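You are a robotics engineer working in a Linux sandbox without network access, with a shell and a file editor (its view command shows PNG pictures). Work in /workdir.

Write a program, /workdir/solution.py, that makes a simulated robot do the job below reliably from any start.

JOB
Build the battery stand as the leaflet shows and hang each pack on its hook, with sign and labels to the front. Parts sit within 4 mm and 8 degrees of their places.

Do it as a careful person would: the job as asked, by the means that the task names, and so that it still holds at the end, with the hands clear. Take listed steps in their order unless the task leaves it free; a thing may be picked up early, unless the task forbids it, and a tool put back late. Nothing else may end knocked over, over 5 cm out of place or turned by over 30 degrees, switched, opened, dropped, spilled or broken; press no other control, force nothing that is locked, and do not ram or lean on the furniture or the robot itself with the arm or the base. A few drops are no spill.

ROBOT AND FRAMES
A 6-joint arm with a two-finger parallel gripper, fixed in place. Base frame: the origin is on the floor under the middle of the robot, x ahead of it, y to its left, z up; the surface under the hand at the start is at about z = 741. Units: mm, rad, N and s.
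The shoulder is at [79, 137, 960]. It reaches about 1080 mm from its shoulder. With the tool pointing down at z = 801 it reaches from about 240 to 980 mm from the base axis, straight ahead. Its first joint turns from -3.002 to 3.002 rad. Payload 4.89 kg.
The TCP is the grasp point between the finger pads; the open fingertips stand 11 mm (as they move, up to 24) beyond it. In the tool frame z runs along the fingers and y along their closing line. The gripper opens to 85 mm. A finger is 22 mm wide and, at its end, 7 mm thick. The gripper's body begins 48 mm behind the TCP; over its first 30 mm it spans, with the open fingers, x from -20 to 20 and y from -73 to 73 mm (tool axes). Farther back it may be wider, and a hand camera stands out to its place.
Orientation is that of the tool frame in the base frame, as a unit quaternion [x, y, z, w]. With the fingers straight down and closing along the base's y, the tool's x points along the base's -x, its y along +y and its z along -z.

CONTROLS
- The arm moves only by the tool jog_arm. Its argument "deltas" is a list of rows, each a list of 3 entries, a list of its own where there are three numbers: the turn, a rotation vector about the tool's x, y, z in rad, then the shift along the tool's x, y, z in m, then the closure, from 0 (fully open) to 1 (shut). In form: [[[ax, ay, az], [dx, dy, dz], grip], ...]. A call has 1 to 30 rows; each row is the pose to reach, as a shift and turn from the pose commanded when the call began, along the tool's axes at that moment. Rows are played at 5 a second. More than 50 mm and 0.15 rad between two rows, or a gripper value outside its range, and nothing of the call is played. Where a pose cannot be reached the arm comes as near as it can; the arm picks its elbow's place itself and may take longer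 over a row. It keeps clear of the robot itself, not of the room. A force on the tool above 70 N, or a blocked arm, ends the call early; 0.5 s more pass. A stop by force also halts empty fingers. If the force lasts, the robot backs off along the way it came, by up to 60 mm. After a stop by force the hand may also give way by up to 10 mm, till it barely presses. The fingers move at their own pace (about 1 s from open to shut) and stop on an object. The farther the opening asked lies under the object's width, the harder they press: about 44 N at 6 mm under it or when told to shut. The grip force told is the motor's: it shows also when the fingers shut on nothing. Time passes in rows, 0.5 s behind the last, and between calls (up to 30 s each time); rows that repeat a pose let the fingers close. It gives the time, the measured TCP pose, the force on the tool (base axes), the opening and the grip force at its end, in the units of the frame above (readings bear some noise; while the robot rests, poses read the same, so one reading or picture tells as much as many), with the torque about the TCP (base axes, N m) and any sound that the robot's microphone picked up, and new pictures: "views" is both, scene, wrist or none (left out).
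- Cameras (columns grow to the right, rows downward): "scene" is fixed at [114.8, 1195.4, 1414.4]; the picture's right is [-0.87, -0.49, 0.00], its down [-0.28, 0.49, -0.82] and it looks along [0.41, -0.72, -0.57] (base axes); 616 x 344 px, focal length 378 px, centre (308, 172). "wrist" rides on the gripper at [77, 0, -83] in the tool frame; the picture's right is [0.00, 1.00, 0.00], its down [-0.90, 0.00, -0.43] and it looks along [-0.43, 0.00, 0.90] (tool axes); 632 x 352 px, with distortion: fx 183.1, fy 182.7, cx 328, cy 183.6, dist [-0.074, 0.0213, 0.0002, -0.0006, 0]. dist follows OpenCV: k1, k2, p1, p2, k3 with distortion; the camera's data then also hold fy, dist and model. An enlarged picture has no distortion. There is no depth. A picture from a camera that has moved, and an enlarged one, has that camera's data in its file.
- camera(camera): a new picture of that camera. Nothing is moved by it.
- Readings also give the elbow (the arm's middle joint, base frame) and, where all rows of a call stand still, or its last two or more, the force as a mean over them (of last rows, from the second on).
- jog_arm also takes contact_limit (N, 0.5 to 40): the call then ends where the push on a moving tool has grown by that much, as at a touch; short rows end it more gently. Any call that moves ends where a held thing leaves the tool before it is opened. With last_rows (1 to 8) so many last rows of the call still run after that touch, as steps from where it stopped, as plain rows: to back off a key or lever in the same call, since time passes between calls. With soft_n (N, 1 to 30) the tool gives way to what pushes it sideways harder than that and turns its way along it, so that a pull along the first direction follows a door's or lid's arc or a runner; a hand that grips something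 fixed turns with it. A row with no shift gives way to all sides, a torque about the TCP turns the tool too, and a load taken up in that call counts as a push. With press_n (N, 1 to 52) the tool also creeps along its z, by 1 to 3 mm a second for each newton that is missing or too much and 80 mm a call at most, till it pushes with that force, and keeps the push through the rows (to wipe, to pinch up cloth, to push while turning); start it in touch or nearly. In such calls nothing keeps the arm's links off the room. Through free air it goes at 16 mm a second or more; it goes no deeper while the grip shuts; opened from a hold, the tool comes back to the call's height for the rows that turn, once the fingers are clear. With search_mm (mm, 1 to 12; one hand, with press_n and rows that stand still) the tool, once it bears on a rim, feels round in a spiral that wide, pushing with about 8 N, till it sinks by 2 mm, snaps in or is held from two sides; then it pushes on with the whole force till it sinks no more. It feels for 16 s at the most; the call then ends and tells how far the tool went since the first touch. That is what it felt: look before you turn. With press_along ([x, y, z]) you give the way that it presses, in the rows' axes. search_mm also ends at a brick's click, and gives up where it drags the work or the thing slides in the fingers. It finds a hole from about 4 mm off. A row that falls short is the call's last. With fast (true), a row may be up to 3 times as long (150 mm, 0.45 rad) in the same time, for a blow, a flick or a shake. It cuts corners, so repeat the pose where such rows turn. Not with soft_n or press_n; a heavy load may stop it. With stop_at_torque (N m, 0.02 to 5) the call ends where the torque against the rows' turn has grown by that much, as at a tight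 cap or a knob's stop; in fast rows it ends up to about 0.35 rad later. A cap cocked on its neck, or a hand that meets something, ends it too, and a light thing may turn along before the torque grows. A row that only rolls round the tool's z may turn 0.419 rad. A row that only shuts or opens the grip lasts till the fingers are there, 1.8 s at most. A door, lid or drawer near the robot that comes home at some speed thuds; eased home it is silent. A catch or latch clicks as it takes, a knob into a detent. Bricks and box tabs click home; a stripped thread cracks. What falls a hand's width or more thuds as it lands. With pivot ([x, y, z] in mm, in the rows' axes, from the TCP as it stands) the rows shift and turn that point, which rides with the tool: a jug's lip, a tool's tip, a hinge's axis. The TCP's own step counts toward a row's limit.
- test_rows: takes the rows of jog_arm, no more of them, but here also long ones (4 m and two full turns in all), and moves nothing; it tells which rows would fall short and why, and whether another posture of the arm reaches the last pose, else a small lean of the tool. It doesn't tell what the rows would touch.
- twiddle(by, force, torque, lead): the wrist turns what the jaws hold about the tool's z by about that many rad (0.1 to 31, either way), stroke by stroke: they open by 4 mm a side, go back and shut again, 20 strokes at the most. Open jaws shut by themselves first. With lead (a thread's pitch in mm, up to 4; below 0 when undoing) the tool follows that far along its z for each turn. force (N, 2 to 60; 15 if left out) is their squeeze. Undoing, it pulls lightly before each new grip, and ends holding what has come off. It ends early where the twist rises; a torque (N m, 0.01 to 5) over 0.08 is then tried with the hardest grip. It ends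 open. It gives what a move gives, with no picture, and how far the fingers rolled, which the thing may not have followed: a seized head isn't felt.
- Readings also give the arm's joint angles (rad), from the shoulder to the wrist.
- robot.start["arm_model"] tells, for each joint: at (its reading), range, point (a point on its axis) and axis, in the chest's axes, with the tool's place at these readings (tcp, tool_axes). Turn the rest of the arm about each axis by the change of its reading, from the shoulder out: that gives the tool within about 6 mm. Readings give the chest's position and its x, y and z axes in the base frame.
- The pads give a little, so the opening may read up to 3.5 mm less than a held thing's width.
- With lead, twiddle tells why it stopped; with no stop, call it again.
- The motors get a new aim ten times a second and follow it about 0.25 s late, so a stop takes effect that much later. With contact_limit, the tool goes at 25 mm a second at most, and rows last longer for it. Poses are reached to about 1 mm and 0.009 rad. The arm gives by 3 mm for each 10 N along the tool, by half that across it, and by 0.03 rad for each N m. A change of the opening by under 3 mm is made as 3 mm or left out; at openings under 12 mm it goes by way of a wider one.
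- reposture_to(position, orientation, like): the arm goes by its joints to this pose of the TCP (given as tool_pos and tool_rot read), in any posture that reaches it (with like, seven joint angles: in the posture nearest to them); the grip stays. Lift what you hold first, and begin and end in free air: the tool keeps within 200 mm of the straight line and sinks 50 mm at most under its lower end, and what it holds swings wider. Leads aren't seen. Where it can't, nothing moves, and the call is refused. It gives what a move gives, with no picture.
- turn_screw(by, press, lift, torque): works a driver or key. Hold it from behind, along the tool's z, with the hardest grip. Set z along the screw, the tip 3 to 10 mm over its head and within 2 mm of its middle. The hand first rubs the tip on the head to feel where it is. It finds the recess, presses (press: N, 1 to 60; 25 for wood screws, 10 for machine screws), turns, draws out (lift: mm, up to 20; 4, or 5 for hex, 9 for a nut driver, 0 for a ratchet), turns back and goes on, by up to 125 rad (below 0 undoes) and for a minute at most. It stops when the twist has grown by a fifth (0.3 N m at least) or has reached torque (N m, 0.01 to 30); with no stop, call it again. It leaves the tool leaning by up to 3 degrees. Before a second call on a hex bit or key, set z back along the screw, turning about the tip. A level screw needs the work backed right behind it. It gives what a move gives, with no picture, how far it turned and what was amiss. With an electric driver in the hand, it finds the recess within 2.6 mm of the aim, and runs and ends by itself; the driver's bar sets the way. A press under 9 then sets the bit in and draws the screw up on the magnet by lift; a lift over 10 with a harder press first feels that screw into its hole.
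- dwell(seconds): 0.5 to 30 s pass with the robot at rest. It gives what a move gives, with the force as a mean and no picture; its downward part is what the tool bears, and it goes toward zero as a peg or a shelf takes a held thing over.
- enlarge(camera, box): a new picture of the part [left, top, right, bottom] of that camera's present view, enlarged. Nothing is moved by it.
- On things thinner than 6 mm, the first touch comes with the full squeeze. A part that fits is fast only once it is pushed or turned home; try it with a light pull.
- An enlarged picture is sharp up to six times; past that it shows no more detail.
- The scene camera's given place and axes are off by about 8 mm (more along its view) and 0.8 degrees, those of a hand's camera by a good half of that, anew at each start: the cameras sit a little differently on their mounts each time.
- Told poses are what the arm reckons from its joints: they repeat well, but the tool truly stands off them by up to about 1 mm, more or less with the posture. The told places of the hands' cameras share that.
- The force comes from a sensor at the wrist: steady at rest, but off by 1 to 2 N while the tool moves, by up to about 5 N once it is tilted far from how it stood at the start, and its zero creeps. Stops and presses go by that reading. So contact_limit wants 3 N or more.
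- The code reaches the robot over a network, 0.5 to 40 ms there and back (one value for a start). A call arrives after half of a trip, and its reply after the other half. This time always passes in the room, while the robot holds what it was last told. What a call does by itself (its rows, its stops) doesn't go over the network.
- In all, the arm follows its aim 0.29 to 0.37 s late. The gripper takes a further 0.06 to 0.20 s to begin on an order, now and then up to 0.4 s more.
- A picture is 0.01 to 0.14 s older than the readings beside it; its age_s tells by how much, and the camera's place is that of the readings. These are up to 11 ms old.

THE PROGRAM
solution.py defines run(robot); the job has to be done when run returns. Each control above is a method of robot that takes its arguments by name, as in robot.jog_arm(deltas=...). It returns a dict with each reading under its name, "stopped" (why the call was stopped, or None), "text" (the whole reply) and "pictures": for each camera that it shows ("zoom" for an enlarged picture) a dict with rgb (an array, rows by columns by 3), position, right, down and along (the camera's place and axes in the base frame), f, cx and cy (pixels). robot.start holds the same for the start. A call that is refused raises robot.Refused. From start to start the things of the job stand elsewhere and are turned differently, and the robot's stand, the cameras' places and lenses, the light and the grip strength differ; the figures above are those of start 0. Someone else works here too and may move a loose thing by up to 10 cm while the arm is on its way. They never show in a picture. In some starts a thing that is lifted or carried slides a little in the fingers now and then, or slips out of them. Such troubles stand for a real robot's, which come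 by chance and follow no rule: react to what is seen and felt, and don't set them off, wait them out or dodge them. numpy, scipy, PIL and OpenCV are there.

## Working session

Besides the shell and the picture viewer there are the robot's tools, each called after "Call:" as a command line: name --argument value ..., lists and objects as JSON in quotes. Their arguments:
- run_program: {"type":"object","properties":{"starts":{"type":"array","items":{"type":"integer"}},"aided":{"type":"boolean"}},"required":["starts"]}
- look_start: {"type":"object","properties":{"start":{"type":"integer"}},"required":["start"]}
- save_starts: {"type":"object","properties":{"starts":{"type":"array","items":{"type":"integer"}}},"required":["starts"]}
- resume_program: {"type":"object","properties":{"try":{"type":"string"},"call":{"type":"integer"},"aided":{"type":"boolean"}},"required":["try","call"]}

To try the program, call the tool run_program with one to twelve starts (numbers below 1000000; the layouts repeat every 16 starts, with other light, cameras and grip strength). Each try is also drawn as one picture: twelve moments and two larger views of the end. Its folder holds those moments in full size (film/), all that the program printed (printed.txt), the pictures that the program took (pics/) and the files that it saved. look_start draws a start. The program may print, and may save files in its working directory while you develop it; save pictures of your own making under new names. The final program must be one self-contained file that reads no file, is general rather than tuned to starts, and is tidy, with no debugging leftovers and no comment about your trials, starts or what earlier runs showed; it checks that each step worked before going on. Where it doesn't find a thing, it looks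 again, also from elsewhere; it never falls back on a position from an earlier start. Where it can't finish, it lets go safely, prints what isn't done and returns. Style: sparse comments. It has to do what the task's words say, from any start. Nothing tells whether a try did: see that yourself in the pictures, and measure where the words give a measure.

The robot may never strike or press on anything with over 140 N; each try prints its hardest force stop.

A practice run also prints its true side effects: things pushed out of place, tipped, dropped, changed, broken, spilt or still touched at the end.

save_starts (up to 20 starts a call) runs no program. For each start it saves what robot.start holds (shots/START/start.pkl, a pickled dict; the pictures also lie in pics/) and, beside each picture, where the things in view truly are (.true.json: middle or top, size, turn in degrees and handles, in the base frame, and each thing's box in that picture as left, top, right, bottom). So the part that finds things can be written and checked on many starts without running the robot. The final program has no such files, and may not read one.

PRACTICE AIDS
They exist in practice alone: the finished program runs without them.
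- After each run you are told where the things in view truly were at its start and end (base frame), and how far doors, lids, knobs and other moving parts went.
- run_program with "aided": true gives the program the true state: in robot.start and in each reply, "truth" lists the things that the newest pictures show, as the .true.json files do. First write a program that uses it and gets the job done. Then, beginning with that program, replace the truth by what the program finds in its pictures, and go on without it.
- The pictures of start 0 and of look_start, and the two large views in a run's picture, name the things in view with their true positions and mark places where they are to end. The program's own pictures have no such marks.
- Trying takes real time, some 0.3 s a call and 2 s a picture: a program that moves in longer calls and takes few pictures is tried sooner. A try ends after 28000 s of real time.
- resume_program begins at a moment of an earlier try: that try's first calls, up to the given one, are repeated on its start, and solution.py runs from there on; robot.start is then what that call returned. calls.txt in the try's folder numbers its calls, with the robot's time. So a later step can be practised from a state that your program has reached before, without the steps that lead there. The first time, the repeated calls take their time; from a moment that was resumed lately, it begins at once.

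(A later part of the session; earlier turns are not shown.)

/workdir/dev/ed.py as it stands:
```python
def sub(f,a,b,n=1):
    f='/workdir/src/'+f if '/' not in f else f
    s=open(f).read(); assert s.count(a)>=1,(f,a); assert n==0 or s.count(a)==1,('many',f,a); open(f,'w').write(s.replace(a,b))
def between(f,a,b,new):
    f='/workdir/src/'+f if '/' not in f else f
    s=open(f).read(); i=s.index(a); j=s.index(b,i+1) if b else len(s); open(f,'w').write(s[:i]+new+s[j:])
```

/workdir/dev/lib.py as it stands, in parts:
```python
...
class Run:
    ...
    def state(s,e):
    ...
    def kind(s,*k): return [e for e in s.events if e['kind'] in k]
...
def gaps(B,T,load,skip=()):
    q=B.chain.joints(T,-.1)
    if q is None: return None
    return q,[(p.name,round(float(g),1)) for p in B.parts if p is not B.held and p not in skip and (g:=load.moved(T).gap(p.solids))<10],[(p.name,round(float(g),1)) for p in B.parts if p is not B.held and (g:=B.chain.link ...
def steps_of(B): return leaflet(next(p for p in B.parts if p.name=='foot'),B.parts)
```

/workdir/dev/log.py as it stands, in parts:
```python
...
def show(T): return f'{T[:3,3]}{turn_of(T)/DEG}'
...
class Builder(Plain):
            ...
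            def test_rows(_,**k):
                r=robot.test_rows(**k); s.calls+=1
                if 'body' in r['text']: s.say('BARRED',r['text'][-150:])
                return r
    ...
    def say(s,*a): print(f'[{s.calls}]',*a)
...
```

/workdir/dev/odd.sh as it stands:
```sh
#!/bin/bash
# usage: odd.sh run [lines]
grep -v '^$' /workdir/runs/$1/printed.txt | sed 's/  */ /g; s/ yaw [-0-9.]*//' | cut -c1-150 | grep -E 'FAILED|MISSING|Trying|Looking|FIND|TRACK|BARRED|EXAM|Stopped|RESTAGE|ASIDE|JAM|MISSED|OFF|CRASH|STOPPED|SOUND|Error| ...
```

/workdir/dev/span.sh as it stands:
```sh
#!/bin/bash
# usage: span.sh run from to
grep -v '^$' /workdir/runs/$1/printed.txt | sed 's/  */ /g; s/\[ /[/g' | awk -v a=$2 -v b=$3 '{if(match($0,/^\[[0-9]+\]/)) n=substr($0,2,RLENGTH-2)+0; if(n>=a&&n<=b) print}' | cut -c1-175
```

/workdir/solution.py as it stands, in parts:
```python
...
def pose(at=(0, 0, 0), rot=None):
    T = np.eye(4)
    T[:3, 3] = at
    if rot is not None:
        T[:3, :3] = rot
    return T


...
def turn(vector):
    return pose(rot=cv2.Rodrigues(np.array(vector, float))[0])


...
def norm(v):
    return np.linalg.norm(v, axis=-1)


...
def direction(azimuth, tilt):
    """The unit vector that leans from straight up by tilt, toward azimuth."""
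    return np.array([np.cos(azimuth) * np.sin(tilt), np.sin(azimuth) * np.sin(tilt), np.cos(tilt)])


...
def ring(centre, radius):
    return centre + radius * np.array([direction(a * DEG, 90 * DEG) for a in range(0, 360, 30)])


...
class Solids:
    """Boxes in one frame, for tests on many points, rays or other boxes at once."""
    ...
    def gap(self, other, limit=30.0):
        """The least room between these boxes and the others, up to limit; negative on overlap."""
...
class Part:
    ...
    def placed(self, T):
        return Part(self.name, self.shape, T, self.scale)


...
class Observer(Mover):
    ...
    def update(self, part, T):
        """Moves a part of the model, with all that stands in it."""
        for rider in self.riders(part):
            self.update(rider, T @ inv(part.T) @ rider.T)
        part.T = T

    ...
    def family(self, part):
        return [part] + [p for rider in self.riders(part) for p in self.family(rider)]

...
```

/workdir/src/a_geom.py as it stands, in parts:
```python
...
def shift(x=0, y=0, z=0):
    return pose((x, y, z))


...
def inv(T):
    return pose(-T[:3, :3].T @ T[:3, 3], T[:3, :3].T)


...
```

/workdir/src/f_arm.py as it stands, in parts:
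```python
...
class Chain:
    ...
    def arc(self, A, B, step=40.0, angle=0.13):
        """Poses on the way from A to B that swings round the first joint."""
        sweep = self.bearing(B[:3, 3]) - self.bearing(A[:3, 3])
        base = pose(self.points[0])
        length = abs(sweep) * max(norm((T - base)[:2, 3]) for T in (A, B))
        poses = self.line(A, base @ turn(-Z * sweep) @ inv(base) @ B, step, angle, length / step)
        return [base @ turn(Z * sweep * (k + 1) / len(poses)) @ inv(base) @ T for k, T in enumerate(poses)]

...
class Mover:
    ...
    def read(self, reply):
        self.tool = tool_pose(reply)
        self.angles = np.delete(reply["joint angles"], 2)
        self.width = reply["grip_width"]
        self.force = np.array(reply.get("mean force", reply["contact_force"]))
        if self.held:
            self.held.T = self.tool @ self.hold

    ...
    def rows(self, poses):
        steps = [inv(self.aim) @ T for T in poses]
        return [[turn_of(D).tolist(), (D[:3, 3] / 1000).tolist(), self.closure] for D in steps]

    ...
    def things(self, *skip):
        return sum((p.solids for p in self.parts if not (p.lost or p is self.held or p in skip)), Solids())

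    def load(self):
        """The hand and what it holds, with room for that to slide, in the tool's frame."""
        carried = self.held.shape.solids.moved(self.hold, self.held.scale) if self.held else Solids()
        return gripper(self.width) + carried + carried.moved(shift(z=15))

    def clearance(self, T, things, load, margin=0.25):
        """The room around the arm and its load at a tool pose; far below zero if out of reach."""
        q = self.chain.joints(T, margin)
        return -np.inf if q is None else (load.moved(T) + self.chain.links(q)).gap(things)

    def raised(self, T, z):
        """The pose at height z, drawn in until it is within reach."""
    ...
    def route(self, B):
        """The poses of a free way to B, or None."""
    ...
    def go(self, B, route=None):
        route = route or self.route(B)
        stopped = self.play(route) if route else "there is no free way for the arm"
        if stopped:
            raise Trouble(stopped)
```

Call:
run_program --starts '[0,1,2,3,5,6,7,8,9,11,13,27]' --aided true

```text
start 0: the program ran to its end; ended at 858 s after 596 calls; force stops 0; side effects: none; picture: runs/020_start0/film.png
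truly, at the start (base frame, mm): stand foot middle [438.0, 508.0, 764.0], turned 0.0 degrees; forked post middle [547.0, 773.0, 831.0], turned -91.0 degrees; forked post middle [545.0, 679.0, 831.0], turned -91.0 degrees; cross bar middle [431.0, 728.0, 761.0], turned -91.0 degrees; header sign middle [489.0, 727.0, 780.0], turned -91.0 degrees; display hook middle [485.0, 250.0, 774.0], turned -86.0 degrees; battery pack middle [581.0, 183.0, 792.0], turned -86.0 degrees; display hook middle [491.0, 177.0, 774.0], turned -86.0 degrees; battery pack middle [587.0, 110.0, 792.0], turned -86.0 degrees; display hook middle [496.0, 103.0, 774.0], turned -86.0 degrees; battery pack middle [576.0, 257.0, 792.0], turned -86.0 degrees; hook and battery board middle [529.0, 180.0, 760.0], turned -86.0 degrees
truly, at the end (base frame, mm): stand foot middle [438.0, 508.0, 764.0], turned 0.0 degrees; forked post middle [344.0, 536.0, 835.0], turned 180.0 degrees; forked post middle [533.0, 535.0, 835.0], turned 180.0 degrees; cross bar middle [439.0, 535.0, 894.0], turned 180.0 degrees; header sign middle [438.0, 533.0, 934.0], turned 0.0 degrees; display hook middle [384.0, 510.0, 894.0], turned 0.0 degrees; battery pack middle [384.0, 505.0, 852.0], turned 0.0 degrees; display hook middle [439.0, 510.0, 894.0], turned 0.0 degrees; battery pack middle [439.0, 505.0, 852.0], turned 0.0 degrees; display hook middle [494.0, 509.0, 894.0], turned 0.0 degrees; battery pack middle [494.0, 505.0, 852.0], turned 0.0 degrees

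start 1: the program ran to its end; ended at 908 s after 635 calls; force stops 0; side effects: none; picture: runs/020_start1/film.png
truly, at the start (base frame, mm): stand foot middle [496.0, 434.0, 760.0], turned -50.0 degrees; forked post middle [671.0, 748.0, 828.0], turned -101.0 degrees; forked post middle [652.0, 652.0, 828.0], turned -101.0 degrees; cross bar middle [545.0, 723.0, 756.0], turned -101.0 degrees; header sign middle [604.0, 711.0, 776.0], turned -101.0 degrees; display hook middle [540.0, 246.0, 770.0], turned -94.0 degrees; battery pack middle [629.0, 165.0, 788.0], turned -94.0 degrees; display hook middle [535.0, 170.0, 770.0], turned -94.0 degrees; battery pack middle [624.0, 89.0, 788.0], turned -94.0 degrees; display hook middle [530.0, 94.0, 770.0], turned -94.0 degrees; battery pack middle [633.0, 240.0, 788.0], turned -94.0 degrees; hook and battery board middle [575.0, 168.0, 756.0], turned -94.0 degrees
truly, at the end (base frame, mm): stand foot middle [496.0, 434.0, 760.0], turned -50.0 degrees; forked post middle [580.0, 377.0, 832.0], turned -50.0 degrees; forked post middle [456.0, 527.0, 832.0], turned -50.0 degrees; cross bar middle [517.0, 451.0, 894.0], turned -50.0 degrees; header sign middle [516.0, 450.0, 935.0], turned -50.0 degrees; display hook middle [461.0, 478.0, 894.0], turned -50.0 degrees; battery pack middle [458.0, 475.0, 851.0], turned -50.0 degrees; display hook middle [497.0, 435.0, 894.0], turned -50.0 degrees; battery pack middle [493.0, 432.0, 851.0], turned -51.0 degrees; display hook middle [533.0, 391.0, 894.0], turned -50.0 degrees; battery pack middle [530.0, 388.0, 851.0], turned -51.0 degrees

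start 2: the program ran to its end; ended at 940 s after 640 calls; force stops 0; side effects: none; picture: runs/020_start2/film.png
truly, at the start (base frame, mm): stand foot middle [546.0, 248.0, 756.0], turned 132.0 degrees; forked post middle [690.0, 582.0, 826.0], turned -98.0 degrees; forked post middle [677.0, 484.0, 826.0], turned -98.0 degrees; cross bar middle [588.0, 397.0, 745.0], turned 175.0 degrees; header sign middle [625.0, 541.0, 773.0], turned -98.0 degrees; display hook middle [534.0, 35.0, 767.0], turned -88.0 degrees; battery pack middle [630.0, -39.0, 785.0], turned -88.0 degrees; display hook middle [536.0, -42.0, 767.0], turned -88.0 degrees; battery pack middle [632.0, -116.0, 785.0], turned -88.0 degrees; display hook middle [538.0, -118.0, 767.0], turned -88.0 degrees; battery pack middle [628.0, 38.0, 785.0], turned -88.0 degrees; hook and battery board middle [576.0, -41.0, 752.0], turned -88.0 degrees
truly, at the end (base frame, mm): stand foot middle [546.0, 248.0, 756.0], turned 132.0 degrees; forked post middle [591.0, 156.0, 830.0], turned 132.0 degrees; forked post middle [459.0, 303.0, 830.0], turned -48.0 degrees; cross bar middle [526.0, 230.0, 892.0], turned 132.0 degrees; header sign middle [527.0, 231.0, 933.0], turned 132.0 degrees; display hook middle [584.0, 205.0, 892.0], turned 132.0 degrees; battery pack middle [587.0, 208.0, 848.0], turned 132.0 degrees; display hook middle [545.0, 247.0, 892.0], turned 132.0 degrees; battery pack middle [548.0, 250.0, 848.0], turned 133.0 degrees; display hook middle [507.0, 290.0, 892.0], turned 132.0 degrees; battery pack middle [511.0, 293.0, 848.0], turned 132.0 degrees; hook and battery board middle [576.0, -41.0, 752.0], turned -88.0 degrees

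start 3: the program ran to its end; ended at 849 s after 581 calls; force stops 0; side effects: none; picture: runs/020_start3/film.png
truly, at the start (base frame, mm): stand foot middle [565.0, 221.0, 754.0], turned 129.0 degrees; forked post middle [432.0, 561.0, 822.0], turned -47.0 degrees; forked post middle [498.0, 490.0, 822.0], turned -47.0 degrees; cross bar middle [379.0, 446.0, 751.0], turned -47.0 degrees; header sign middle [423.0, 486.0, 771.0], turned -47.0 degrees; display hook middle [731.0, 104.0, 765.0], turned -47.0 degrees; battery pack middle [850.0, 112.0, 782.0], turned -47.0 degrees; display hook middle [782.0, 49.0, 765.0], turned -47.0 degrees; battery pack middle [901.0, 57.0, 782.0], turned -47.0 degrees; display hook middle [833.0, -6.0, 765.0], turned -47.0 degrees; battery pack middle [799.0, 167.0, 782.0], turned -47.0 degrees; frame parts board middle [423.0, 486.0, 748.0], turned -47.0 degrees; stand leaflet middle [559.0, 668.0, 863.0], turned -49.0 degrees
truly, at the end (base frame, mm): stand foot middle [565.0, 221.0, 754.0], turned 129.0 degrees; forked post middle [604.0, 129.0, 826.0], turned -51.0 degrees; forked post middle [482.0, 278.0, 826.0], turned -51.0 degrees; cross bar middle [544.0, 204.0, 887.0], turned -51.0 degrees; header sign middle [544.0, 205.0, 928.0], turned 129.0 degrees; display hook middle [599.0, 177.0, 887.0], turned 129.0 degrees; battery pack middle [603.0, 180.0, 844.0], turned 129.0 degrees; display hook middle [564.0, 220.0, 887.0], turned 129.0 degrees; battery pack middle [567.0, 223.0, 844.0], turned 129.0 degrees; display hook middle [528.0, 263.0, 887.0], turned 129.0 degrees; battery pack middle [532.0, 265.0, 844.0], turned 130.0 degrees; frame parts board middle [423.0, 486.0, 748.0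], turned -47.0 degrees

start 5: the program ran to its end; ended at 863 s after 584 calls; force stops 0; side effects: none; picture: runs/020_start5/film.png
truly, at the start (base frame, mm): stand foot middle [529.0, 340.0, 756.0], turned 80.0 degrees; forked post middle [581.0, 674.0, 823.0], turned -87.0 degrees; forked post middle [587.0, 580.0, 823.0], turned -87.0 degrees; cross bar middle [469.0, 620.0, 753.0], turned -87.0 degrees; header sign middle [528.0, 624.0, 772.0], turned -87.0 degrees; display hook middle [500.0, 131.0, 766.0], turned -89.0 degrees; battery pack middle [593.0, 60.0, 783.0], turned -89.0 degrees; display hook middle [502.0, 58.0, 766.0], turned -89.0 degrees; battery pack middle [595.0, -14.0, 783.0], turned -89.0 degrees; display hook middle [504.0, -16.0, 766.0], turned -89.0 degrees; battery pack middle [591.0, 133.0, 783.0], turned -89.0 degrees; hook and battery board middle [541.0, 59.0, 752.0], turned -89.0 degrees
truly, at the end (base frame, mm): stand foot middle [528.0, 340.0, 756.0], turned 80.0 degrees; forked post middle [485.0, 252.0, 827.0], turned -100.0 degrees; forked post middle [517.0, 438.0, 827.0], turned -100.0 degrees; cross bar middle [502.0, 345.0, 886.0], turned -100.0 degrees; header sign middle [503.0, 344.0, 926.0], turned 80.0 degrees; display hook middle [518.0, 286.0, 886.0], turned 80.0 degrees; battery pack middle [521.0, 285.0, 844.0], turned 80.0 degrees; display hook middle [527.0, 340.0, 886.0], turned 80.0 degrees; battery pack middle [531.0, 339.0, 844.0], turned 81.0 degrees; display hook middle [536.0, 395.0, 886.0], turned 80.0 degrees; battery pack middle [540.0, 393.0, 844.0], turned 80.0 degrees; hook and battery board middle [541.0, 58.0, 752.0], turned -89.0 degrees

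start 6: the program ran to its end; ended at 820 s after 574 calls; force stops 0; side effects: none; picture: runs/020_start6/film.png
truly, at the start (base frame, mm): stand foot middle [663.0, 211.0, 766.0], turned 23.0 degrees; forked post middle [792.0, 540.0, 835.0], turned -86.0 degrees; forked post middle [798.0, 443.0, 835.0], turned -86.0 degrees; cross bar middle [677.0, 484.0, 763.0], turned -86.0 degrees; header sign middle [737.0, 488.0, 783.0], turned -86.0 degrees; display hook middle [669.0, 6.0, 776.0], turned -94.0 degrees; battery pack middle [757.0, -76.0, 794.0], turned -94.0 degrees; display hook middle [664.0, -70.0, 776.0], turned -94.0 degrees; battery pack middle [752.0, -152.0, 794.0], turned -94.0 degrees; display hook middle [658.0, -146.0, 776.0], turned -94.0 degrees; battery pack middle [762.0, 0.0, 794.0], turned -94.0 degrees; frame parts board middle [737.0, 488.0, 759.0], turned -86.0 degrees
truly, at the end (base frame, mm): stand foot middle [663.0, 211.0, 766.0], turned 23.0 degrees; forked post middle [563.0, 199.0, 839.0], turned -157.0 degrees; forked post middle [742.0, 274.0, 839.0], turned -157.0 degrees; cross bar middle [652.0, 236.0, 900.0], turned -157.0 degrees; header sign middle [654.0, 235.0, 941.0], turned 23.0 degrees; display hook middle [610.0, 190.0, 900.0], turned 23.0 degrees; battery pack middle [612.0, 186.0, 857.0], turned 22.0 degrees; display hook middle [662.0, 212.0, 900.0], turned 23.0 degrees; battery pack middle [663.0, 208.0, 857.0], turned 23.0 degrees; display hook middle [714.0, 234.0, 900.0], turned 23.0 degrees; battery pack middle [716.0, 229.0, 857.0], turned 23.0 degrees; hook and battery board middle [703.0, -73.0, 762.0], turned -94.0 degrees

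start 7: the program ran to its end; ended at 822 s after 574 calls; force stops 0; side effects: none; picture: runs/020_start7/film.png
truly, at the start (base frame, mm): stand foot middle [603.0, 443.0, 754.0], turned 20.0 degrees; forked post middle [669.0, 737.0, 819.0], turned -87.0 degrees; forked post middle [674.0, 645.0, 819.0], turned -87.0 degrees; cross bar middle [559.0, 685.0, 750.0], turned -87.0 degrees; header sign middle [616.0, 688.0, 769.0], turned -87.0 degrees; display hook middle [586.0, 200.0, 764.0], turned -88.0 degrees; battery pack middle [678.0, 132.0, 781.0], turned -88.0 degrees; display hook middle [589.0, 128.0, 764.0], turned -88.0 degrees; battery pack middle [681.0, 59.0, 781.0], turned -88.0 degrees; display hook middle [592.0, 56.0, 764.0], turned -88.0 degrees; battery pack middle [675.0, 204.0, 781.0], turned -88.0 degrees; hook and battery board middle [627.0, 130.0, 750.0], turned -88.0 degrees
truly, at the end (base frame, mm): stand foot middle [603.0, 443.0, 754.0], turned 20.0 degrees; forked post middle [506.0, 437.0, 823.0], turned -160.0 degrees; forked post middle [681.0, 499.0, 823.0], turned -160.0 degrees; cross bar middle [594.0, 467.0, 881.0], turned -160.0 degrees; header sign middle [594.0, 466.0, 921.0], turned 20.0 degrees; display hook middle [551.0, 426.0, 882.0], turned 20.0 degrees; battery pack middle [552.0, 421.0, 841.0], turned 20.0 degrees; display hook middle [602.0, 444.0, 882.0], turned 20.0 degrees; battery pack middle [603.0, 440.0, 841.0], turned 20.0 degrees; display hook middle [654.0, 463.0, 882.0], turned 20.0 degrees; battery pack middle [655.0, 458.0, 840.0], turned 20.0 degrees; hook and battery board middle [627.0, 130.0, 750.0], turned -88.0 degrees

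start 8: the program ran to its end; ended at 795 s after 565 calls; force stops 0; side effects: none; picture: runs/020_start8/film.png
truly, at the start (base frame, mm): stand foot middle [216.0, 609.0, 766.0], turned 51.0 degrees; forked post middle [61.0, 920.0, 832.0], turned -48.0 degrees; forked post middle [122.0, 850.0, 832.0], turned -48.0 degrees; cross bar middle [7.0, 810.0, 763.0], turned -48.0 degrees; header sign middle [50.0, 848.0, 782.0], turned -48.0 degrees; display hook middle [333.0, 478.0, 776.0], turned -53.0 degrees; battery pack middle [448.0, 473.0, 793.0], turned -53.0 degrees; display hook middle [376.0, 420.0, 776.0], turned -53.0 degrees; battery pack middle [491.0, 415.0, 793.0], turned -53.0 degrees; display hook middle [420.0, 362.0, 776.0], turned -53.0 degrees; battery pack middle [405.0, 531.0, 793.0], turned -53.0 degrees; hook and battery board middle [407.0, 443.0, 762.0], turned -53.0 degrees; frame parts board middle [50.0, 848.0, 760.0], turned -48.0 degrees
truly, at the end (base frame, mm): stand foot middle [216.0, 609.0, 766.0], turned 51.0 degrees; forked post middle [137.0, 554.0, 835.0], turned -129.0 degrees; forked post middle [253.0, 698.0, 835.0], turned -129.0 degrees; cross bar middle [195.0, 625.0, 894.0], turned -129.0 degrees; header sign middle [197.0, 625.0, 933.0], turned 51.0 degrees; display hook middle [181.0, 568.0, 894.0], turned 51.0 degrees; battery pack middle [184.0, 566.0, 853.0], turned 51.0 degrees; display hook middle [215.0, 610.0, 894.0], turned 51.0 degrees; battery pack middle [218.0, 607.0, 853.0], turned 51.0 degrees; display hook middle [248.0, 651.0, 894.0], turned 51.0 degrees; battery pack middle [251.0, 648.0, 853.0], turned 51.0 degrees; hook and battery board middle [407.0, 443.0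, 762.0], turned -53.0 degrees

start 9: the program ran to its end; ended at 727 s after 547 calls; force stops 0; side effects: none; picture: runs/020_start9/film.png
truly, at the start (base frame, mm): stand foot middle [470.0, -357.0, 770.0], turned -122.0 degrees; forked post middle [788.0, -197.0, 836.0], turned -134.0 degrees; forked post middle [723.0, -265.0, 836.0], turned -134.0 degrees; cross bar middle [673.0, -152.0, 767.0], turned -134.0 degrees; header sign middle [715.0, -192.0, 786.0], turned -134.0 degrees; display hook middle [340.0, -505.0, 780.0], turned -136.0 degrees; battery pack middle [351.0, -620.0, 797.0], turned -136.0 degrees; display hook middle [288.0, -556.0, 780.0], turned -136.0 degrees; battery pack middle [299.0, -671.0, 797.0], turned -136.0 degrees; display hook middle [236.0, -607.0, 780.0], turned -136.0 degrees; battery pack middle [403.0, -569.0, 797.0], turned -136.0 degrees; hook and battery board middle [315.0, -584.0, 766.0], turned -136.0 degrees
truly, at the end (base frame, mm): stand foot middle [470.0, -357.0, 770.0], turned -122.0 degrees; forked post middle [444.0, -450.0, 840.0], turned -122.0 degrees; forked post middle [543.0, -292.0, 840.0], turned -122.0 degrees; cross bar middle [493.0, -371.0, 898.0], turned -122.0 degrees; header sign middle [492.0, -370.0, 938.0], turned -122.0 degrees; display hook middle [500.0, -312.0, 899.0], turned -122.0 degrees; battery pack middle [496.0, -310.0, 857.0], turned -122.0 degrees; display hook middle [472.0, -357.0, 899.0], turned -122.0 degrees; battery pack middle [469.0, -355.0, 858.0], turned -122.0 degrees; display hook middle [443.0, -403.0, 899.0], turned -122.0 degrees; battery pack middle [440.0, -401.0, 857.0], turned -123.0 degrees; frame parts board middle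 [715.0, -192.0, 763.0], turned -134.0 degrees

start 11: the program ran to its end; ended at 855 s after 601 calls; force stops 0; side effects: none; picture: runs/020_start11/film.png
truly, at the start (base frame, mm): stand foot middle [582.0, 237.0, 760.0], turned 33.0 degrees; forked post middle [765.0, 566.0, 826.0], turned -96.0 degrees; forked post middle [755.0, 473.0, 826.0], turned -96.0 degrees; cross bar middle [631.0, 513.0, 757.0], turned 85.0 degrees; header sign middle [704.0, 525.0, 776.0], turned -96.0 degrees; display hook middle [619.0, 52.0, 770.0], turned -101.0 degrees; battery pack middle [693.0, -37.0, 787.0], turned -101.0 degrees; display hook middle [605.0, -19.0, 770.0], turned -101.0 degrees; battery pack middle [678.0, -108.0, 787.0], turned -101.0 degrees; display hook middle [591.0, -91.0, 770.0], turned -101.0 degrees; battery pack middle [707.0, 34.0, 787.0], turned -101.0 degrees
truly, at the end (base frame, mm): stand foot middle [582.0, 237.0, 760.0], turned 33.0 degrees; forked post middle [490.0, 208.0, 830.0], turned -147.0 degrees; forked post middle [645.0, 311.0, 830.0], turned -147.0 degrees; cross bar middle [568.0, 259.0, 888.0], turned 33.0 degrees; header sign middle [569.0, 258.0, 928.0], turned 33.0 degrees; display hook middle [536.0, 208.0, 889.0], turned 33.0 degrees; battery pack middle [539.0, 205.0, 847.0], turned 34.0 degrees; display hook middle [581.0, 238.0, 889.0], turned 33.0 degrees; battery pack middle [584.0, 235.0, 847.0], turned 33.0 degrees; display hook middle [626.0, 268.0, 889.0], turned 33.0 degrees; battery pack middle [629.0, 264.0, 847.0], turned 33.0 degrees; hook and battery board middle [642.0, -27.0, 757.0], turned -101.0 degrees

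start 13: the program ran to its end; ended at 960 s after 625 calls; force stops 0; side effects: none; picture: runs/020_start13/film.png
truly, at the start (base frame, mm): stand foot middle [617.0, 316.0, 754.0], turned 176.0 degrees; forked post middle [702.0, 611.0, 820.0], turned -106.0 degrees; forked post middle [675.0, 520.0, 820.0], turned -106.0 degrees; cross bar middle [592.0, 558.0, 751.0], turned 69.0 degrees; header sign middle [634.0, 581.0, 770.0], turned -106.0 degrees; display hook middle [544.0, 112.0, 764.0], turned -99.0 degrees; battery pack middle [622.0, 26.0, 781.0], turned -99.0 degrees; display hook middle [533.0, 40.0, 764.0], turned -99.0 degrees; battery pack middle [611.0, -47.0, 781.0], turned -99.0 degrees; display hook middle [521.0, -32.0, 764.0], turned -99.0 degrees; battery pack middle [634.0, 98.0, 781.0], turned -99.0 degrees
truly, at the end (base frame, mm): stand foot middle [617.0, 316.0, 754.0], turned 176.0 degrees; forked post middle [709.0, 283.0, 824.0], turned 176.0 degrees; forked post middle [521.0, 296.0, 824.0], turned 176.0 degrees; cross bar middle [616.0, 290.0, 883.0], turned -4.0 degrees; header sign middle [617.0, 292.0, 923.0], turned 176.0 degrees; display hook middle [671.0, 311.0, 884.0], turned 176.0 degrees; battery pack middle [671.0, 316.0, 842.0], turned 176.0 degrees; display hook middle [617.0, 315.0, 884.0], turned 176.0 degrees; battery pack middle [617.0, 320.0, 842.0], turned 175.0 degrees; display hook middle [562.0, 319.0, 884.0], turned 176.0 degrees; battery pack middle [563.0, 323.0, 842.0], turned 176.0 degrees

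start 27: the program ran to its end; ended at 999 s after 663 calls; force stops 0; side effects: none; picture: runs/020_start27/film.png
truly, at the start (base frame, mm): stand foot middle [582.0, 237.0, 760.0], turned 33.0 degrees; forked post middle [765.0, 566.0, 826.0], turned -96.0 degrees; forked post middle [755.0, 473.0, 826.0], turned -96.0 degrees; cross bar middle [631.0, 513.0, 757.0], turned 85.0 degrees; header sign middle [704.0, 525.0, 776.0], turned -96.0 degrees; display hook middle [619.0, 52.0, 770.0], turned -101.0 degrees; battery pack middle [693.0, -37.0, 787.0], turned -101.0 degrees; display hook middle [605.0, -19.0, 770.0], turned -101.0 degrees; battery pack middle [678.0, -108.0, 787.0], turned -101.0 degrees; display hook middle [591.0, -91.0, 770.0], turned -101.0 degrees; battery pack middle [707.0, 34.0, 787.0], turned -101.0 degrees; hook and battery board middle [642.0, -27.0, 757.0], turned -101.0 degrees
truly, at the end (base frame, mm): stand foot middle [582.0, 237.0, 760.0], turned 33.0 degrees; forked post middle [490.0, 209.0, 830.0], turned -147.0 degrees; forked post middle [645.0, 311.0, 830.0], turned -147.0 degrees; cross bar middle [568.0, 259.0, 888.0], turned 33.0 degrees; header sign middle [570.0, 259.0, 928.0], turned 33.0 degrees; display hook middle [537.0, 209.0, 889.0], turned 33.0 degrees; battery pack middle [538.0, 206.0, 847.0], turned 34.0 degrees; display hook middle [581.0, 238.0, 889.0], turned 33.0 degrees; battery pack middle [583.0, 235.0, 847.0], turned 33.0 degrees; display hook middle [627.0, 268.0, 889.0], turned 33.0 degrees; battery pack middle [630.0, 265.0, 847.0], turned 33.0 degrees
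```

```bash
cd /workdir; mkdir -p keep && cp -r src keep/src020; for s in 0 1 2 3 5 6 7 8 9 11 13 27; do echo "--- $s"; dev/odd.sh 020_start$s 16; done; grep -c BIG runs/020_*/printed.txt
```

```text
--- 0
[313] STOPPED stopped in row 16: the held thing left the tool; the commanded pose is now the measured one [-0.4 0. -0.2]
[313] SOUND heard thud
Trying again: the orange pack slipped out of the fingers.
[323] FIND orange pack [470.6 371.7 973.6]
[343] EXAMINE orange pack [503.5 328.6 783.6] 0.91 [504.1 329.1 741.8][ 0.2 -0.1 -44.1] ERR [-0.1 -0. 0.9] tilt 0.2/0
The stand is built and the packs hang on their hooks.
--- 1
[236] STOPPED stopped in row 11: the held thing left the tool; the commanded pose is now the measured one [-0.7 1.1 0.2]
[236] SOUND heard thud
Trying again: the hook slipped out of the fingers.
[245] FIND hook [530.4 323.5 975.1]
[265] EXAMINE hook [566. 321.8 750.5] 0.56 [585.5 338.1 734.2][ -1.3 0.1 -51.1] ERR [-0.4 -0.2 -0.7] tilt 1.3/0
Trying again: there is no free way for the arm.
[278] ASIDE
The stand is built and the packs hang on their hooks.
--- 2
[133] measure cross bar 0.16 MISSING ERR [-145. -45.5 7.3] tilt 0.0/0 BIG 
[145] TRACK board [-2.7 0.7 -1.7][ 0. 0. -0.1] ERR [-0. -0.9 -1.8] tilt 0.0/0
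[151] measure cross bar 0.18 MISSING ERR [-147.8 -45.2 5.7] tilt 0.0/0 BIG 
[151] FIND cross bar [563.8 549.6 750.7]
[161] EXAMINE cross bar [563.8 549.6 750.7] 0.35 [589.8 393.2 732. ][ 1.1 15.7 174.4] ERR [-2.2 1.3 -0.1] tilt 10.3/0 BIG
[180] EXAMINE cross bar [592. 397.4 762.4] 0.42 [586.8 397.4 731.4][ 0.2 0. -4.7] ERR [-1.3 0.3 -0.4] tilt 0.2/0
[572] confirm post 0.77 FAILED ERR [ 0.8 1.2 -0.8] tilt 0.8/1
[583] TRACK foot [0. 0. 0.][0. 0. 0.] ERR [ 0.6 0.6 -0. ] tilt 0.0/0
The stand is built and the packs hang on their hooks.
--- 3
The stand is built and the packs hang on their hooks.
--- 5
The stand is built and the packs hang on their hooks.
--- 6
The stand is built and the packs hang on their hooks.
--- 7
The stand is built and the packs hang on their hooks.
--- 8
The stand is built and the packs hang on their hooks.
--- 9
The stand is built and the packs hang on their hooks.
--- 11
[136] measure cross bar 0.16 MISSING ERR [-18.8 14.1 0.7] tilt 0.0/0 BIG 
[147] TRACK board [0. 0. 0.][0. 0. 0.] ERR [0.9 0.4 0.4] tilt 0.0/0
[153] measure cross bar 0.15 MISSING ERR [-18.8 14.1 0.7] tilt 0.0/0 BIG 
[153] FIND cross bar [647. 530.2 757.7]
[163] EXAMINE cross bar [647. 530.2 757.7] 0.62 [631.5 512.8 745.7][ -0.1 -0.1 -95.1] ERR [0.2 0.5 1.3] tilt 0.1/0
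The stand is built and the packs hang on their hooks.
--- 13
[133] measure cross bar 0.18 MISSING ERR [-34.1 -24.1 0.6] tilt 0.0/0 BIG 
[145] TRACK board [0. 0. 0.][0. 0. 0.] ERR [-0.4 0. 1.3] tilt 0.0/0
[151] measure cross bar 0.18 MISSING ERR [-34.1 -24.1 0.6] tilt 0.0/0 BIG 
[151] FIND cross bar [578.3 597.5 751.6]
[161] EXAMINE cross bar [578.3 597.5 751.6] 0.62 [592.5 558.7 738.8][ 0.2 -0.1 -111. ] ERR [-0.8 0.1 0.4] tilt 0.2/0
[272] lower left 3.4 [-0.3 0.3 0.9] [-0.04, 0.01, -0.01] JAM
[557] confirm post 0.39 FAILED ERR [ 0.2 -0.3 1. ] tilt 0.6/1
[568] TRACK foot [0. 0. 0.][0. 0. 0.] ERR [-0. -1.2 0.5] tilt 0.0/0
The stand is built and the packs hang on their hooks.
--- 27
[136] measure cross bar 0.11 MISSING ERR [-19.5 13.4 0.9] tilt 0.0/0 BIG 
[147] TRACK board [0. 0. 0.][0. 0. 0.] ERR [ 0.3 -0.4 0.6] tilt 0.0/0
[153] measure cross bar 0.11 MISSING ERR [-19.5 13.4 0.9] tilt 0.0/0 BIG 
[153] FIND cross bar [646.5 530.9 757.9]
[163] EXAMINE cross bar [646.5 530.9 757.9] 0.59 [630.8 512.9 744.8][ 0.5 0.4 84.9] ERR [-0.1 0. 0.3] tilt 0.6/0
[175] STOPPED stopped in row 4: the held thing left the tool; the commanded pose is now the measured one [ 0.2 -0.1 0. ]
Trying again: the cross bar slipped out of the fingers.
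[186] FIND cross bar [631.2 513. 942.3]
[205] EXAMINE cross bar [649.6 512.4 754.9] 0.59 [661.5 507.8 753.6][-78.6 -54. 53.2] ERR [ 0.2 -0.5 0.3] tilt 90.8/90
[596] confirm post 0.23 FAILED ERR [-0.9 -2.6 0.8] tilt 0.6/1 BIG
[607] TRACK foot [0. 0. 0.][0. 0. 0.] ERR [0. 0.1 0.4] tilt 0.0/0
The stand is built and the packs hang on their hooks.
runs/020_start0/printed.txt:6
runs/020_start1/printed.txt:5
runs/020_start11/printed.txt:9
runs/020_start13/printed.txt:10
runs/020_start2/printed.txt:8
runs/020_start27/printed.txt:12
runs/020_start3/printed.txt:4
runs/020_start5/printed.txt:5
runs/020_start6/printed.txt:5
runs/020_start7/printed.txt:5
runs/020_start8/printed.txt:5
runs/020_start9/printed.txt:4
```

View /workdir/runs/020_start1/film.png

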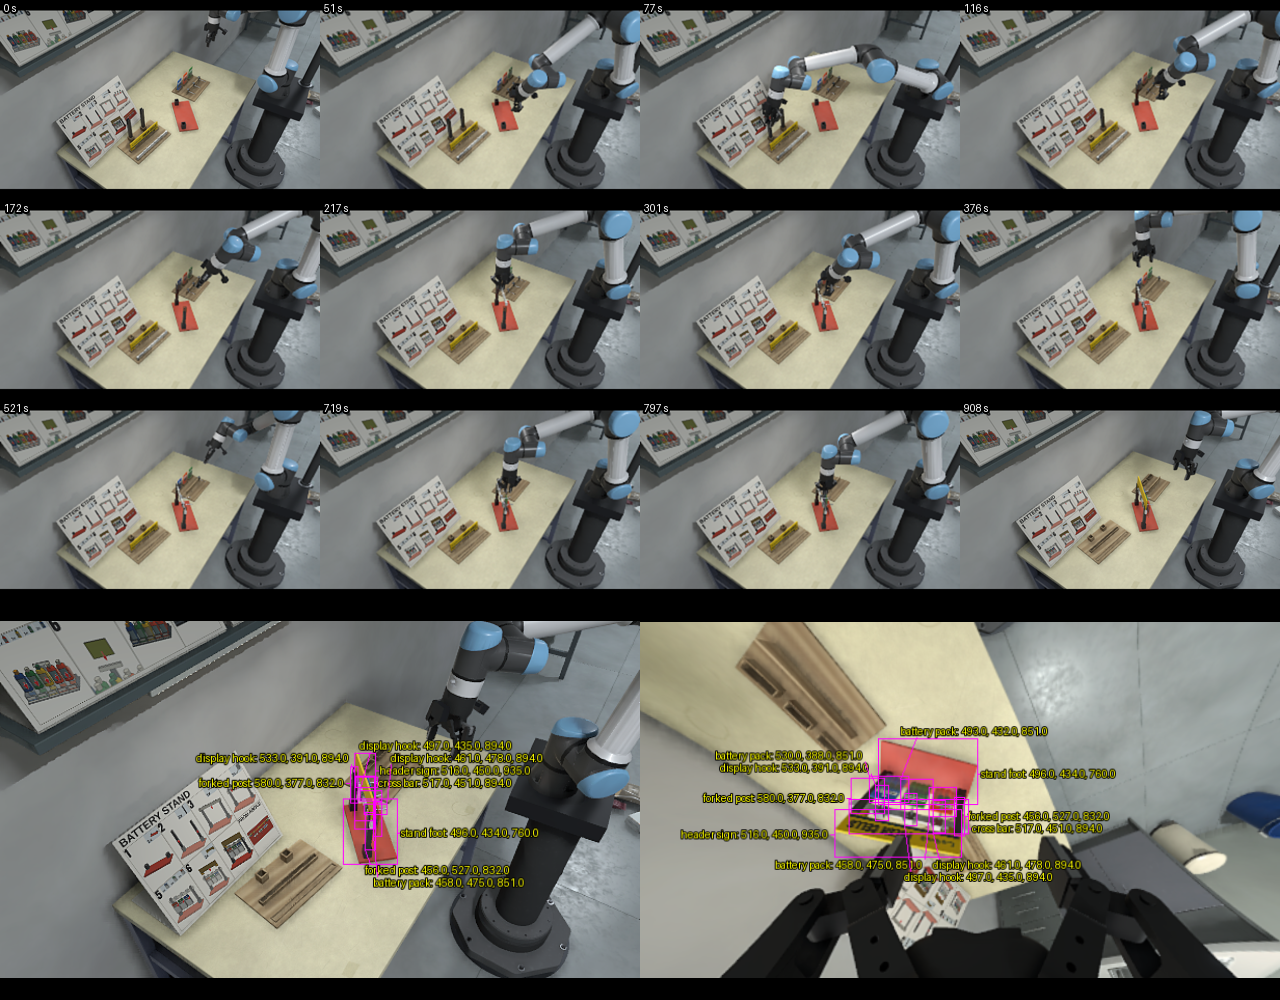

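```bash
cd /workdir && dev/span.sh 020_start1 225 330; grep -h BIG runs/020_start{3,5,6,9}/printed.txt | sed 's/  */ /g' | cut -c1-170
```

```text
[225] confirm hook 0.55 [0.1 -0.1 0.1][-0. -0.1 -0.2] ERR [-0.3 -1. -0.6] yaw 0.4 tilt 0.3/1
[233] took 13.3 61.4 [-0.3 1.1 -0.4]
[236] STOPPED stopped in row 11: the held thing left the tool; the commanded pose is now the measured one [-0.7 1.1 0.2]
[236] SOUND heard thud
Trying again: the hook slipped out of the fingers.
[239] ===== hook 2 t 347.8
[245] measure cross bar 0.48 [0.2 -0. 0.2][0.2 -0. -0. ] ERR [-0.1 -0.6 -1.1] yaw -0.5 tilt 0.5/0 
[245] FIND hook [530.4 323.5 975.1]
[265] EXAMINE hook [566. 321.8 750.5] 0.56 [585.5 338.1 734.2][-1.3 0.1 -51.1] ERR [-0.4 -0.2 -0.7] yaw -0.1 tilt 1.3/0
[265] take hook [6.7 -0. 38. ][-176.5 -0. 35.1] lean 22
[270] confirm hook 0.54 [0.1 0.3 0.1][0.4 -0.6 0.1] ERR [-0.4 0. -0.7] yaw -0.1 tilt 1.3/0
[277] took 13.3 61.5 [-0.3 0.5 0.1]
Trying again: there is no free way for the arm.
[278] ===== hook 3 t 432.7
[278] ASIDE
[283] regauge hook [0.1 0.2 0.1][0. 0. 0.] ERR [-1. -0.3 -0.8] yaw -0.1 tilt 0.3/1 w 13.3 61.5 0.8s
[285] lower left -0.2 [-0.2 0.2 0.3] [-0.03, -0.05, 0.05] 
[294] measure cross bar 0.52 [-0. -0.1 -0.2][-0.2 -0. 0. ] ERR [-0.1 -0.6 -1.4] yaw -0.4 tilt 0.3/0 
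[300] measure hook 0.64 [0.6 0.4 -0.6][0.3 -0.1 -0.1] ERR [0. -0.5 -1.5] yaw -0.2 tilt 0.2/0 
[300] take hook [-0. 0. 36.3][-0. 180. 0.] lean 0
[304] confirm hook 0.52 [-0. -0.2 0.2][0.1 0.2 0. ] ERR [0.1 -0.8 -1.4] yaw -0.2 tilt 0.2/0
[309] took 13.3 61.2 [-0.2 0.5 0.1]
[313] confirm cross bar 0.76 [0. 0.1 -0.2][-0.3 0. 0. ] ERR [-0.1 -0.5 -1.5] yaw -0.4 tilt 0.2/0
[315] regauge hook [-0.1 0.4 -0.4][-0. -0. -0.] ERR [-0.7 -0. -1.6] yaw 0.4 tilt 0.1/0 w 13.3 61.0 0.8s
[318] lower left -0.2 [-0.1 0.3 0.6] [-0.06, -0.02, 0.0] 
[329] measure cross bar 0.52 [0. -0.1 0.6][0.4 0. 0. ] ERR [-0. -0.7 -1. ] yaw -0.4 tilt 0.4/0 
[329] measure hook 0.58 [-0.2 -0.4 0.5][-0.1 0.1 -0.2] ERR [0.1 -1.1 -0.6] yaw 0.3 tilt 0.1/0 
[329] check hook True [-0.3 -0.1 0. ]
[329] ===== hook 1 t 505.0
[11] spot foot (array([569.3, 224.5, 749.6]), np.float64(0.973), 'ERR [-0.1 -5.6 -4.4] yaw 0.5 tilt 0.0/0 BIG', '0.87')
[23] spot foot (array([568.4, 223.6, 750.6]), np.float64(0.969), 'ERR [-0.1 -4.3 -3.4] yaw 0.3 tilt 0.0/0 BIG', '0.69')
[23] spot board (array([423.8, 487.8, 816.2]), np.float64(0.968), 'ERR [-0.8 1.8 68.2] yaw 0.0 tilt 0.0/0 BIG', '0.65')
[23] spot board (array([813.8, 76.7, 777.1]), np.float64(0.967), 'ERR [565.9 3.3 29.1] yaw 0.3 tilt 0.0/0 BIG', '0.67')
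[8] spot foot (array([524.3, 333.8, 765. ]), np.float64(0.918), 'ERR [-6.9 3.6 9. ] yaw 0.3 tilt 0.0/0 BIG', '0.79')
[20] spot foot (array([525.1, 338.3, 757.9]), np.float64(0.936), 'ERR [-2.3 3.5 1.9] yaw 0.4 tilt 0.0/0 BIG', '0.77')
[20] calibrate [-3.1 5.2 8.1][ 0.5 -0.3 -0.3] 0.9368 [0.9426229508196722] ERR [-2. 2.9 1.4] yaw 0.4 tilt 0.0/0 BIG [0.83, 0.72, 0.82]
[20] spot board (array([524.5, 619.9, 818.9]), np.float64(0.939), 'ERR [-560.8 18.5 66.9] yaw 2.6 tilt 0.0/0 BIG', '0.56')
[20] spot board (array([538.2, 58.3, 780.6]), np.float64(0.939), 'ERR [ 0.6 -2.8 28.6] yaw 0.9 tilt 0.0/0 BIG', '0.52')
[8] spot foot (array([673.7, 210.6, 757.4]), np.float64(0.991), 'ERR [ 9.7 -4.5 -8.6] yaw -0.1 tilt 0.0/0 BIG', '0.85')
[20] spot foot (array([666. , 211.8, 764.6]), np.float64(0.974), 'ERR [ 3.1 -0.4 -1.4] yaw -0.0 tilt 0.0/0 BIG', '0.74')
[20] spot board (array([736.1, 488.6, 830.7]), np.float64(0.975), 'ERR [-558.3 68.7 68.7] yaw 7.7 tilt 0.0/0 BIG', '0.66')
[20] spot board (array([704.3, -71.9, 788.5]), np.float64(0.973), 'ERR [-1.2 0.2 26.5] yaw 0.5 tilt 0.0/0 BIG', '0.68')
[508] measure post 0.63 [-0.2 0. -1.6][0.1 0. 0.8] ERR [-0.3 1.9 -1.7] yaw -1.5 tilt 0.7/1 BIG 
[8] spot foot (array([ 485. , -357.2, 749.8]), np.float64(0.977), 'ERR [ -7.8 12.9 -20.2] yaw 0.3 tilt 0.0/0 BIG', '0.87')
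[20] spot foot (array([ 472.5, -358.2, 768.3]), np.float64(0.936), 'ERR [-0.3 2.8 -1.7] yaw 0.1 tilt 0.0/0 BIG', '0.83')
[20] spot board (array([ 717. , -192.6, 830.5]), np.float64(0.938), 'ERR [-1. 1.9 67.5] yaw 0.1 tilt 0.0/0 BIG', '0.60')
[20] spot board (array([ 316.1, -584.7, 792.3]), np.float64(0.938), 'ERR [-0.3 1.3 26.3] yaw 0.6 tilt 0.0/0 BIG', '0.64')
```

```bash
cd /workdir && export OMP_NUM_THREADS=1 && cat > /tmp/t3.py <<'E'
exec(open('/workdir/dev/lib.py').read())
R=Run('020_start1'); e=[e for e in R.kind('regauge') if e['call']<284][-1]; B=R.state(e); B.closure=1
c=[e for e in R.kind('confirm') if e['call']<271][-1]
st=[s for s in steps_of(B) if s.part is B.held][0]
A=shift(z=50)@c['after']@inv(B.hold); B.aim=B.tool=A; B.held.T=A@B.hold
G=st.place()@shift(z=st.depth+30)@inv(B.hold)
print(gaps(B,A,B.load()),gaps(B,G,B.load()))
print(B.route(G) is None)
for T in B.chain.arc(B.raised(A,1100),B.raised(G,1100),20,.2): print(gaps(B,T,B.load()), B.clearance(T,B.things(),B.load(),.1))
print(B.chain.range)
E
python3 /tmp/t3.py
```

```text
(array([ 0.22,  0.58,  1.69,  2.08,  1.25, -2.06]), [('foot', 8.5), ('post', 8.6)], []) (array([ 0.42,  0.4 ,  1.55,  1.84,  1.2 , -1.87]), [], [])
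True
(array([ 0.24,  0.34,  1.28,  1.44,  1.24, -2.04]), [], []) 30.0
(array([ 0.26,  0.34,  1.28,  1.45,  1.24, -2.02]), [], []) 30.0
(array([ 0.28,  0.34,  1.28,  1.46,  1.23, -1.99]), [], []) 30.0
(array([ 0.31,  0.34,  1.29,  1.47,  1.22, -1.97]), [], []) 30.0
(array([ 0.33,  0.34,  1.29,  1.48,  1.22, -1.95]), [], []) 30.0
(array([ 0.35,  0.33,  1.3 ,  1.49,  1.21, -1.93]), [], []) 30.0
(array([ 0.37,  0.33,  1.3 ,  1.51,  1.21, -1.91]), [], []) 30.0
(array([ 0.39,  0.33,  1.3 ,  1.52,  1.2 , -1.89]), [], []) 30.0
(array([ 0.42,  0.33,  1.31,  1.53,  1.2 , -1.87]), [], []) 30.0
[[-2.97  2.97]
 [-1.66  1.95]
 [ 0.03  2.86]
 [-1.15  4.76]
 [-2.97  2.97]
 [-3.05  3.05]]
```

```bash
cd /workdir && export OMP_NUM_THREADS=1 && cat >> /tmp/t3.py <<'E'
print()
for z in range(0,200,10): T=shift(z=z)@A; print(z,gaps(B,T,B.load())[1:], B.clearance(T,B.things(),B.load(),.1))
E
python3 /tmp/t3.py | tail -20
```

```text
0 ([('foot', 8.5), ('post', 8.6)], []) 8.539917949523556
10 ([('foot', 8.7)], []) 8.730057449683244
20 ([], []) 10.894643741459685
30 ([('cross bar', 8.2)], []) 8.22584149539724
40 ([('cross bar', 5.3)], []) 5.302328415982365
50 ([('cross bar', 5.3)], []) 5.340750383841708
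60 ([('cross bar', 5.4)], []) 5.379172351701043
70 ([('cross bar', 2.7)], []) 2.731357088295356
80 ([('cross bar', 2.0)], []) 1.951613957904704
90 ([('cross bar', 1.9)], []) 1.8789145018908817
100 ([('cross bar', 4.1)], []) 4.09001887542352
110 ([('cross bar', 8.8)], []) 8.793978909299174
120 ([('cross bar', 8.9)], []) 8.927934624979592
130 ([('cross bar', 9.1)], []) 9.061890340660032
140 ([('cross bar', 9.2)], []) 9.19584605634045
150 ([], []) 13.265202628458708
160 ([], []) 18.24215841693849
170 ([], []) 23.666807734645747
180 ([], []) 30.0
190 ([], []) 30.0
```

```bash
cd /workdir && export OMP_NUM_THREADS=1 && python3 - <<'E'
exec(open('dev/ed.py').read())
between('f_arm.py','    def route(self, B):','    def go(self','''    def detours(self, A, B):
        """Rows of the room wanted and the stops on a way: straight, over the top, or beginning and ending aside."""
        for wanted, aside in [(18, 0 * Z), (5, 0 * Z)] + [(5, aside) for aside in ring(10 * Z, 45)[::2]]:
            a, b = (pose(aside) @ T for T in (A, B))
            yield wanted, [A, a, b, B]
            for rise in (0, 30, 60, 100, 140, 190, 240, 300):
                z = max(a[2, 3], b[2, 3]) + rise
                yield wanted, [A, a, self.raised(a, z), self.raised(b, z), b, B]

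    def route(self, B):
        """The poses of a free way to B, or None."""
        A, things, load = self.aim, self.things(), self.load()
        ends = [(T[:3, 3], max(self.clearance(T, things, load, -0.1), least)) for T, least in ((A, -20), (B, 0))]

        def free(T, wanted):
            need = min(wanted, *(room - 1.5 + 0.3 * max(0, norm(T[:3, 3] - at) - 45) for at, room in ends))
            return self.clearance(T, things, load, 0.1) > need

        for wanted, stops in self.detours(A, B):
            legs = [(a, b) for a, b in zip(stops, stops[1:]) if not np.allclose(a, b)]
            if all(free(T, wanted) for a, b in legs for T in self.chain.arc(a, b, 20, 0.2)):
                route = [T for a, b in legs for T in self.chain.arc(a, b) + [b]] + [B]
                verdict = self.robot.test_rows(deltas=self.rows(route[::1 + len(route) // 30]))
                if "robot's body" not in verdict["text"]:
                    return route
        return None

''')
E
python3 /tmp/t3.py | head -2
cat > dev/phantom.py <<'E'


Logged=Builder
class Builder(Logged):
    def __init__(s,robot):
        super().__init__(robot); s.rng=np.random.default_rng(int(robot.start['pictures']['scene']['rgb'].sum())); s.n=0
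        s.when=set(s.rng.choice(10,2,replace=False).tolist())
    def plan(s,part,start,goal,pinches):
        if s.n in s.when and part.base and part.root.name=='board':
            root=part.root if s.rng.random()<.5 else s.foot
            for _ in range(200):
                D=pose(root.T[:3,3]+s.rng.uniform(20,100)*direction(s.rng.uniform(0,7),np.pi/2))@turn(Z*s.rng.uniform(-.3,.3))@pose(-root.T[:3,3])
                fam=s.family(root)
                if sum((p.placed(D@p.T).solids for p in fam),Solids()).gap(s.things(s.table,*fam))>5: break
            s.say('PHANTOM',root.name,show(inv(root.T)@D@root.T)); s.update(root,D@root.T)
            if root is s.foot: goal=D@goal
            else: start=part.T
        s.n+=1
        return super().plan(part,start,goal,pinches)
E
sed -i "s/'FAILED|/'PHANTOM|FAILED|/" dev/odd.sh
cat src/*.py dev/log.py dev/phantom.py > solution.py; python3 -c "import solution"; dev/span.sh 017_start0 0 400 | grep -n -B3 -A12 -m1 'confirm foot.*FAILED'
```

```text
(array([ 0.22,  0.58,  1.69,  2.08,  1.25, -2.06]), [('foot', 8.5), ('post', 8.6)], []) (array([ 0.42,  0.4 ,  1.55,  1.84,  1.2 , -1.87]), [], [])
False
24-[70] take post [-0. 0. 145.6][0. 180. 0.] lean 0
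25-[73] confirm post 0.68 [0. 0.1 0. ][-0. 0. -0.1] ERR [0.2 0.4 0.2] yaw 0.3 tilt 0.1/0
26-[78] took 15.2 43.9 [-0.2 0.1 0.2]
27:[81] confirm foot 0.82 FAILED ERR [0.1 0.4 0.5] yaw -0.2 tilt 0.0/0
28-[85] measure foot 0.25 MISSING ERR [1.1 14.4 0.5] yaw 6.8 tilt 0.0/0 BIG 
29-[85] FIND foot [438.1 508.4 764.5]
30-Trying again: the arm fell short.
31-[86] ===== post 2 t 149.9
32-[86] ASIDE
33-Trying again: the arm fell short.
34-[87] ===== post 3 t 152.0
35-[87] ASIDE
36-[90] regauge post [-35.7 0. -5.6][-0. 15.3 -0. ] ERR [14.4 0.3 12.5] yaw -0.4 tilt 14.0/26 BIG w 15.2 43.6 0.8s
37-[92] lower left 19.8 [-0.2 -0.4 0.2] [0.13, 0.0, 0.02] JAM
38-[95] FIND foot [438.1 508.4 764.5]
39-[103] EXAMINE foot [438.1 508.4 764.5] 0.28 [493.6 479.9 741.2][0. 0. -6.2] ERR [-0.5 0.8 0.7] yaw -0.2 tilt 0.0/0
```

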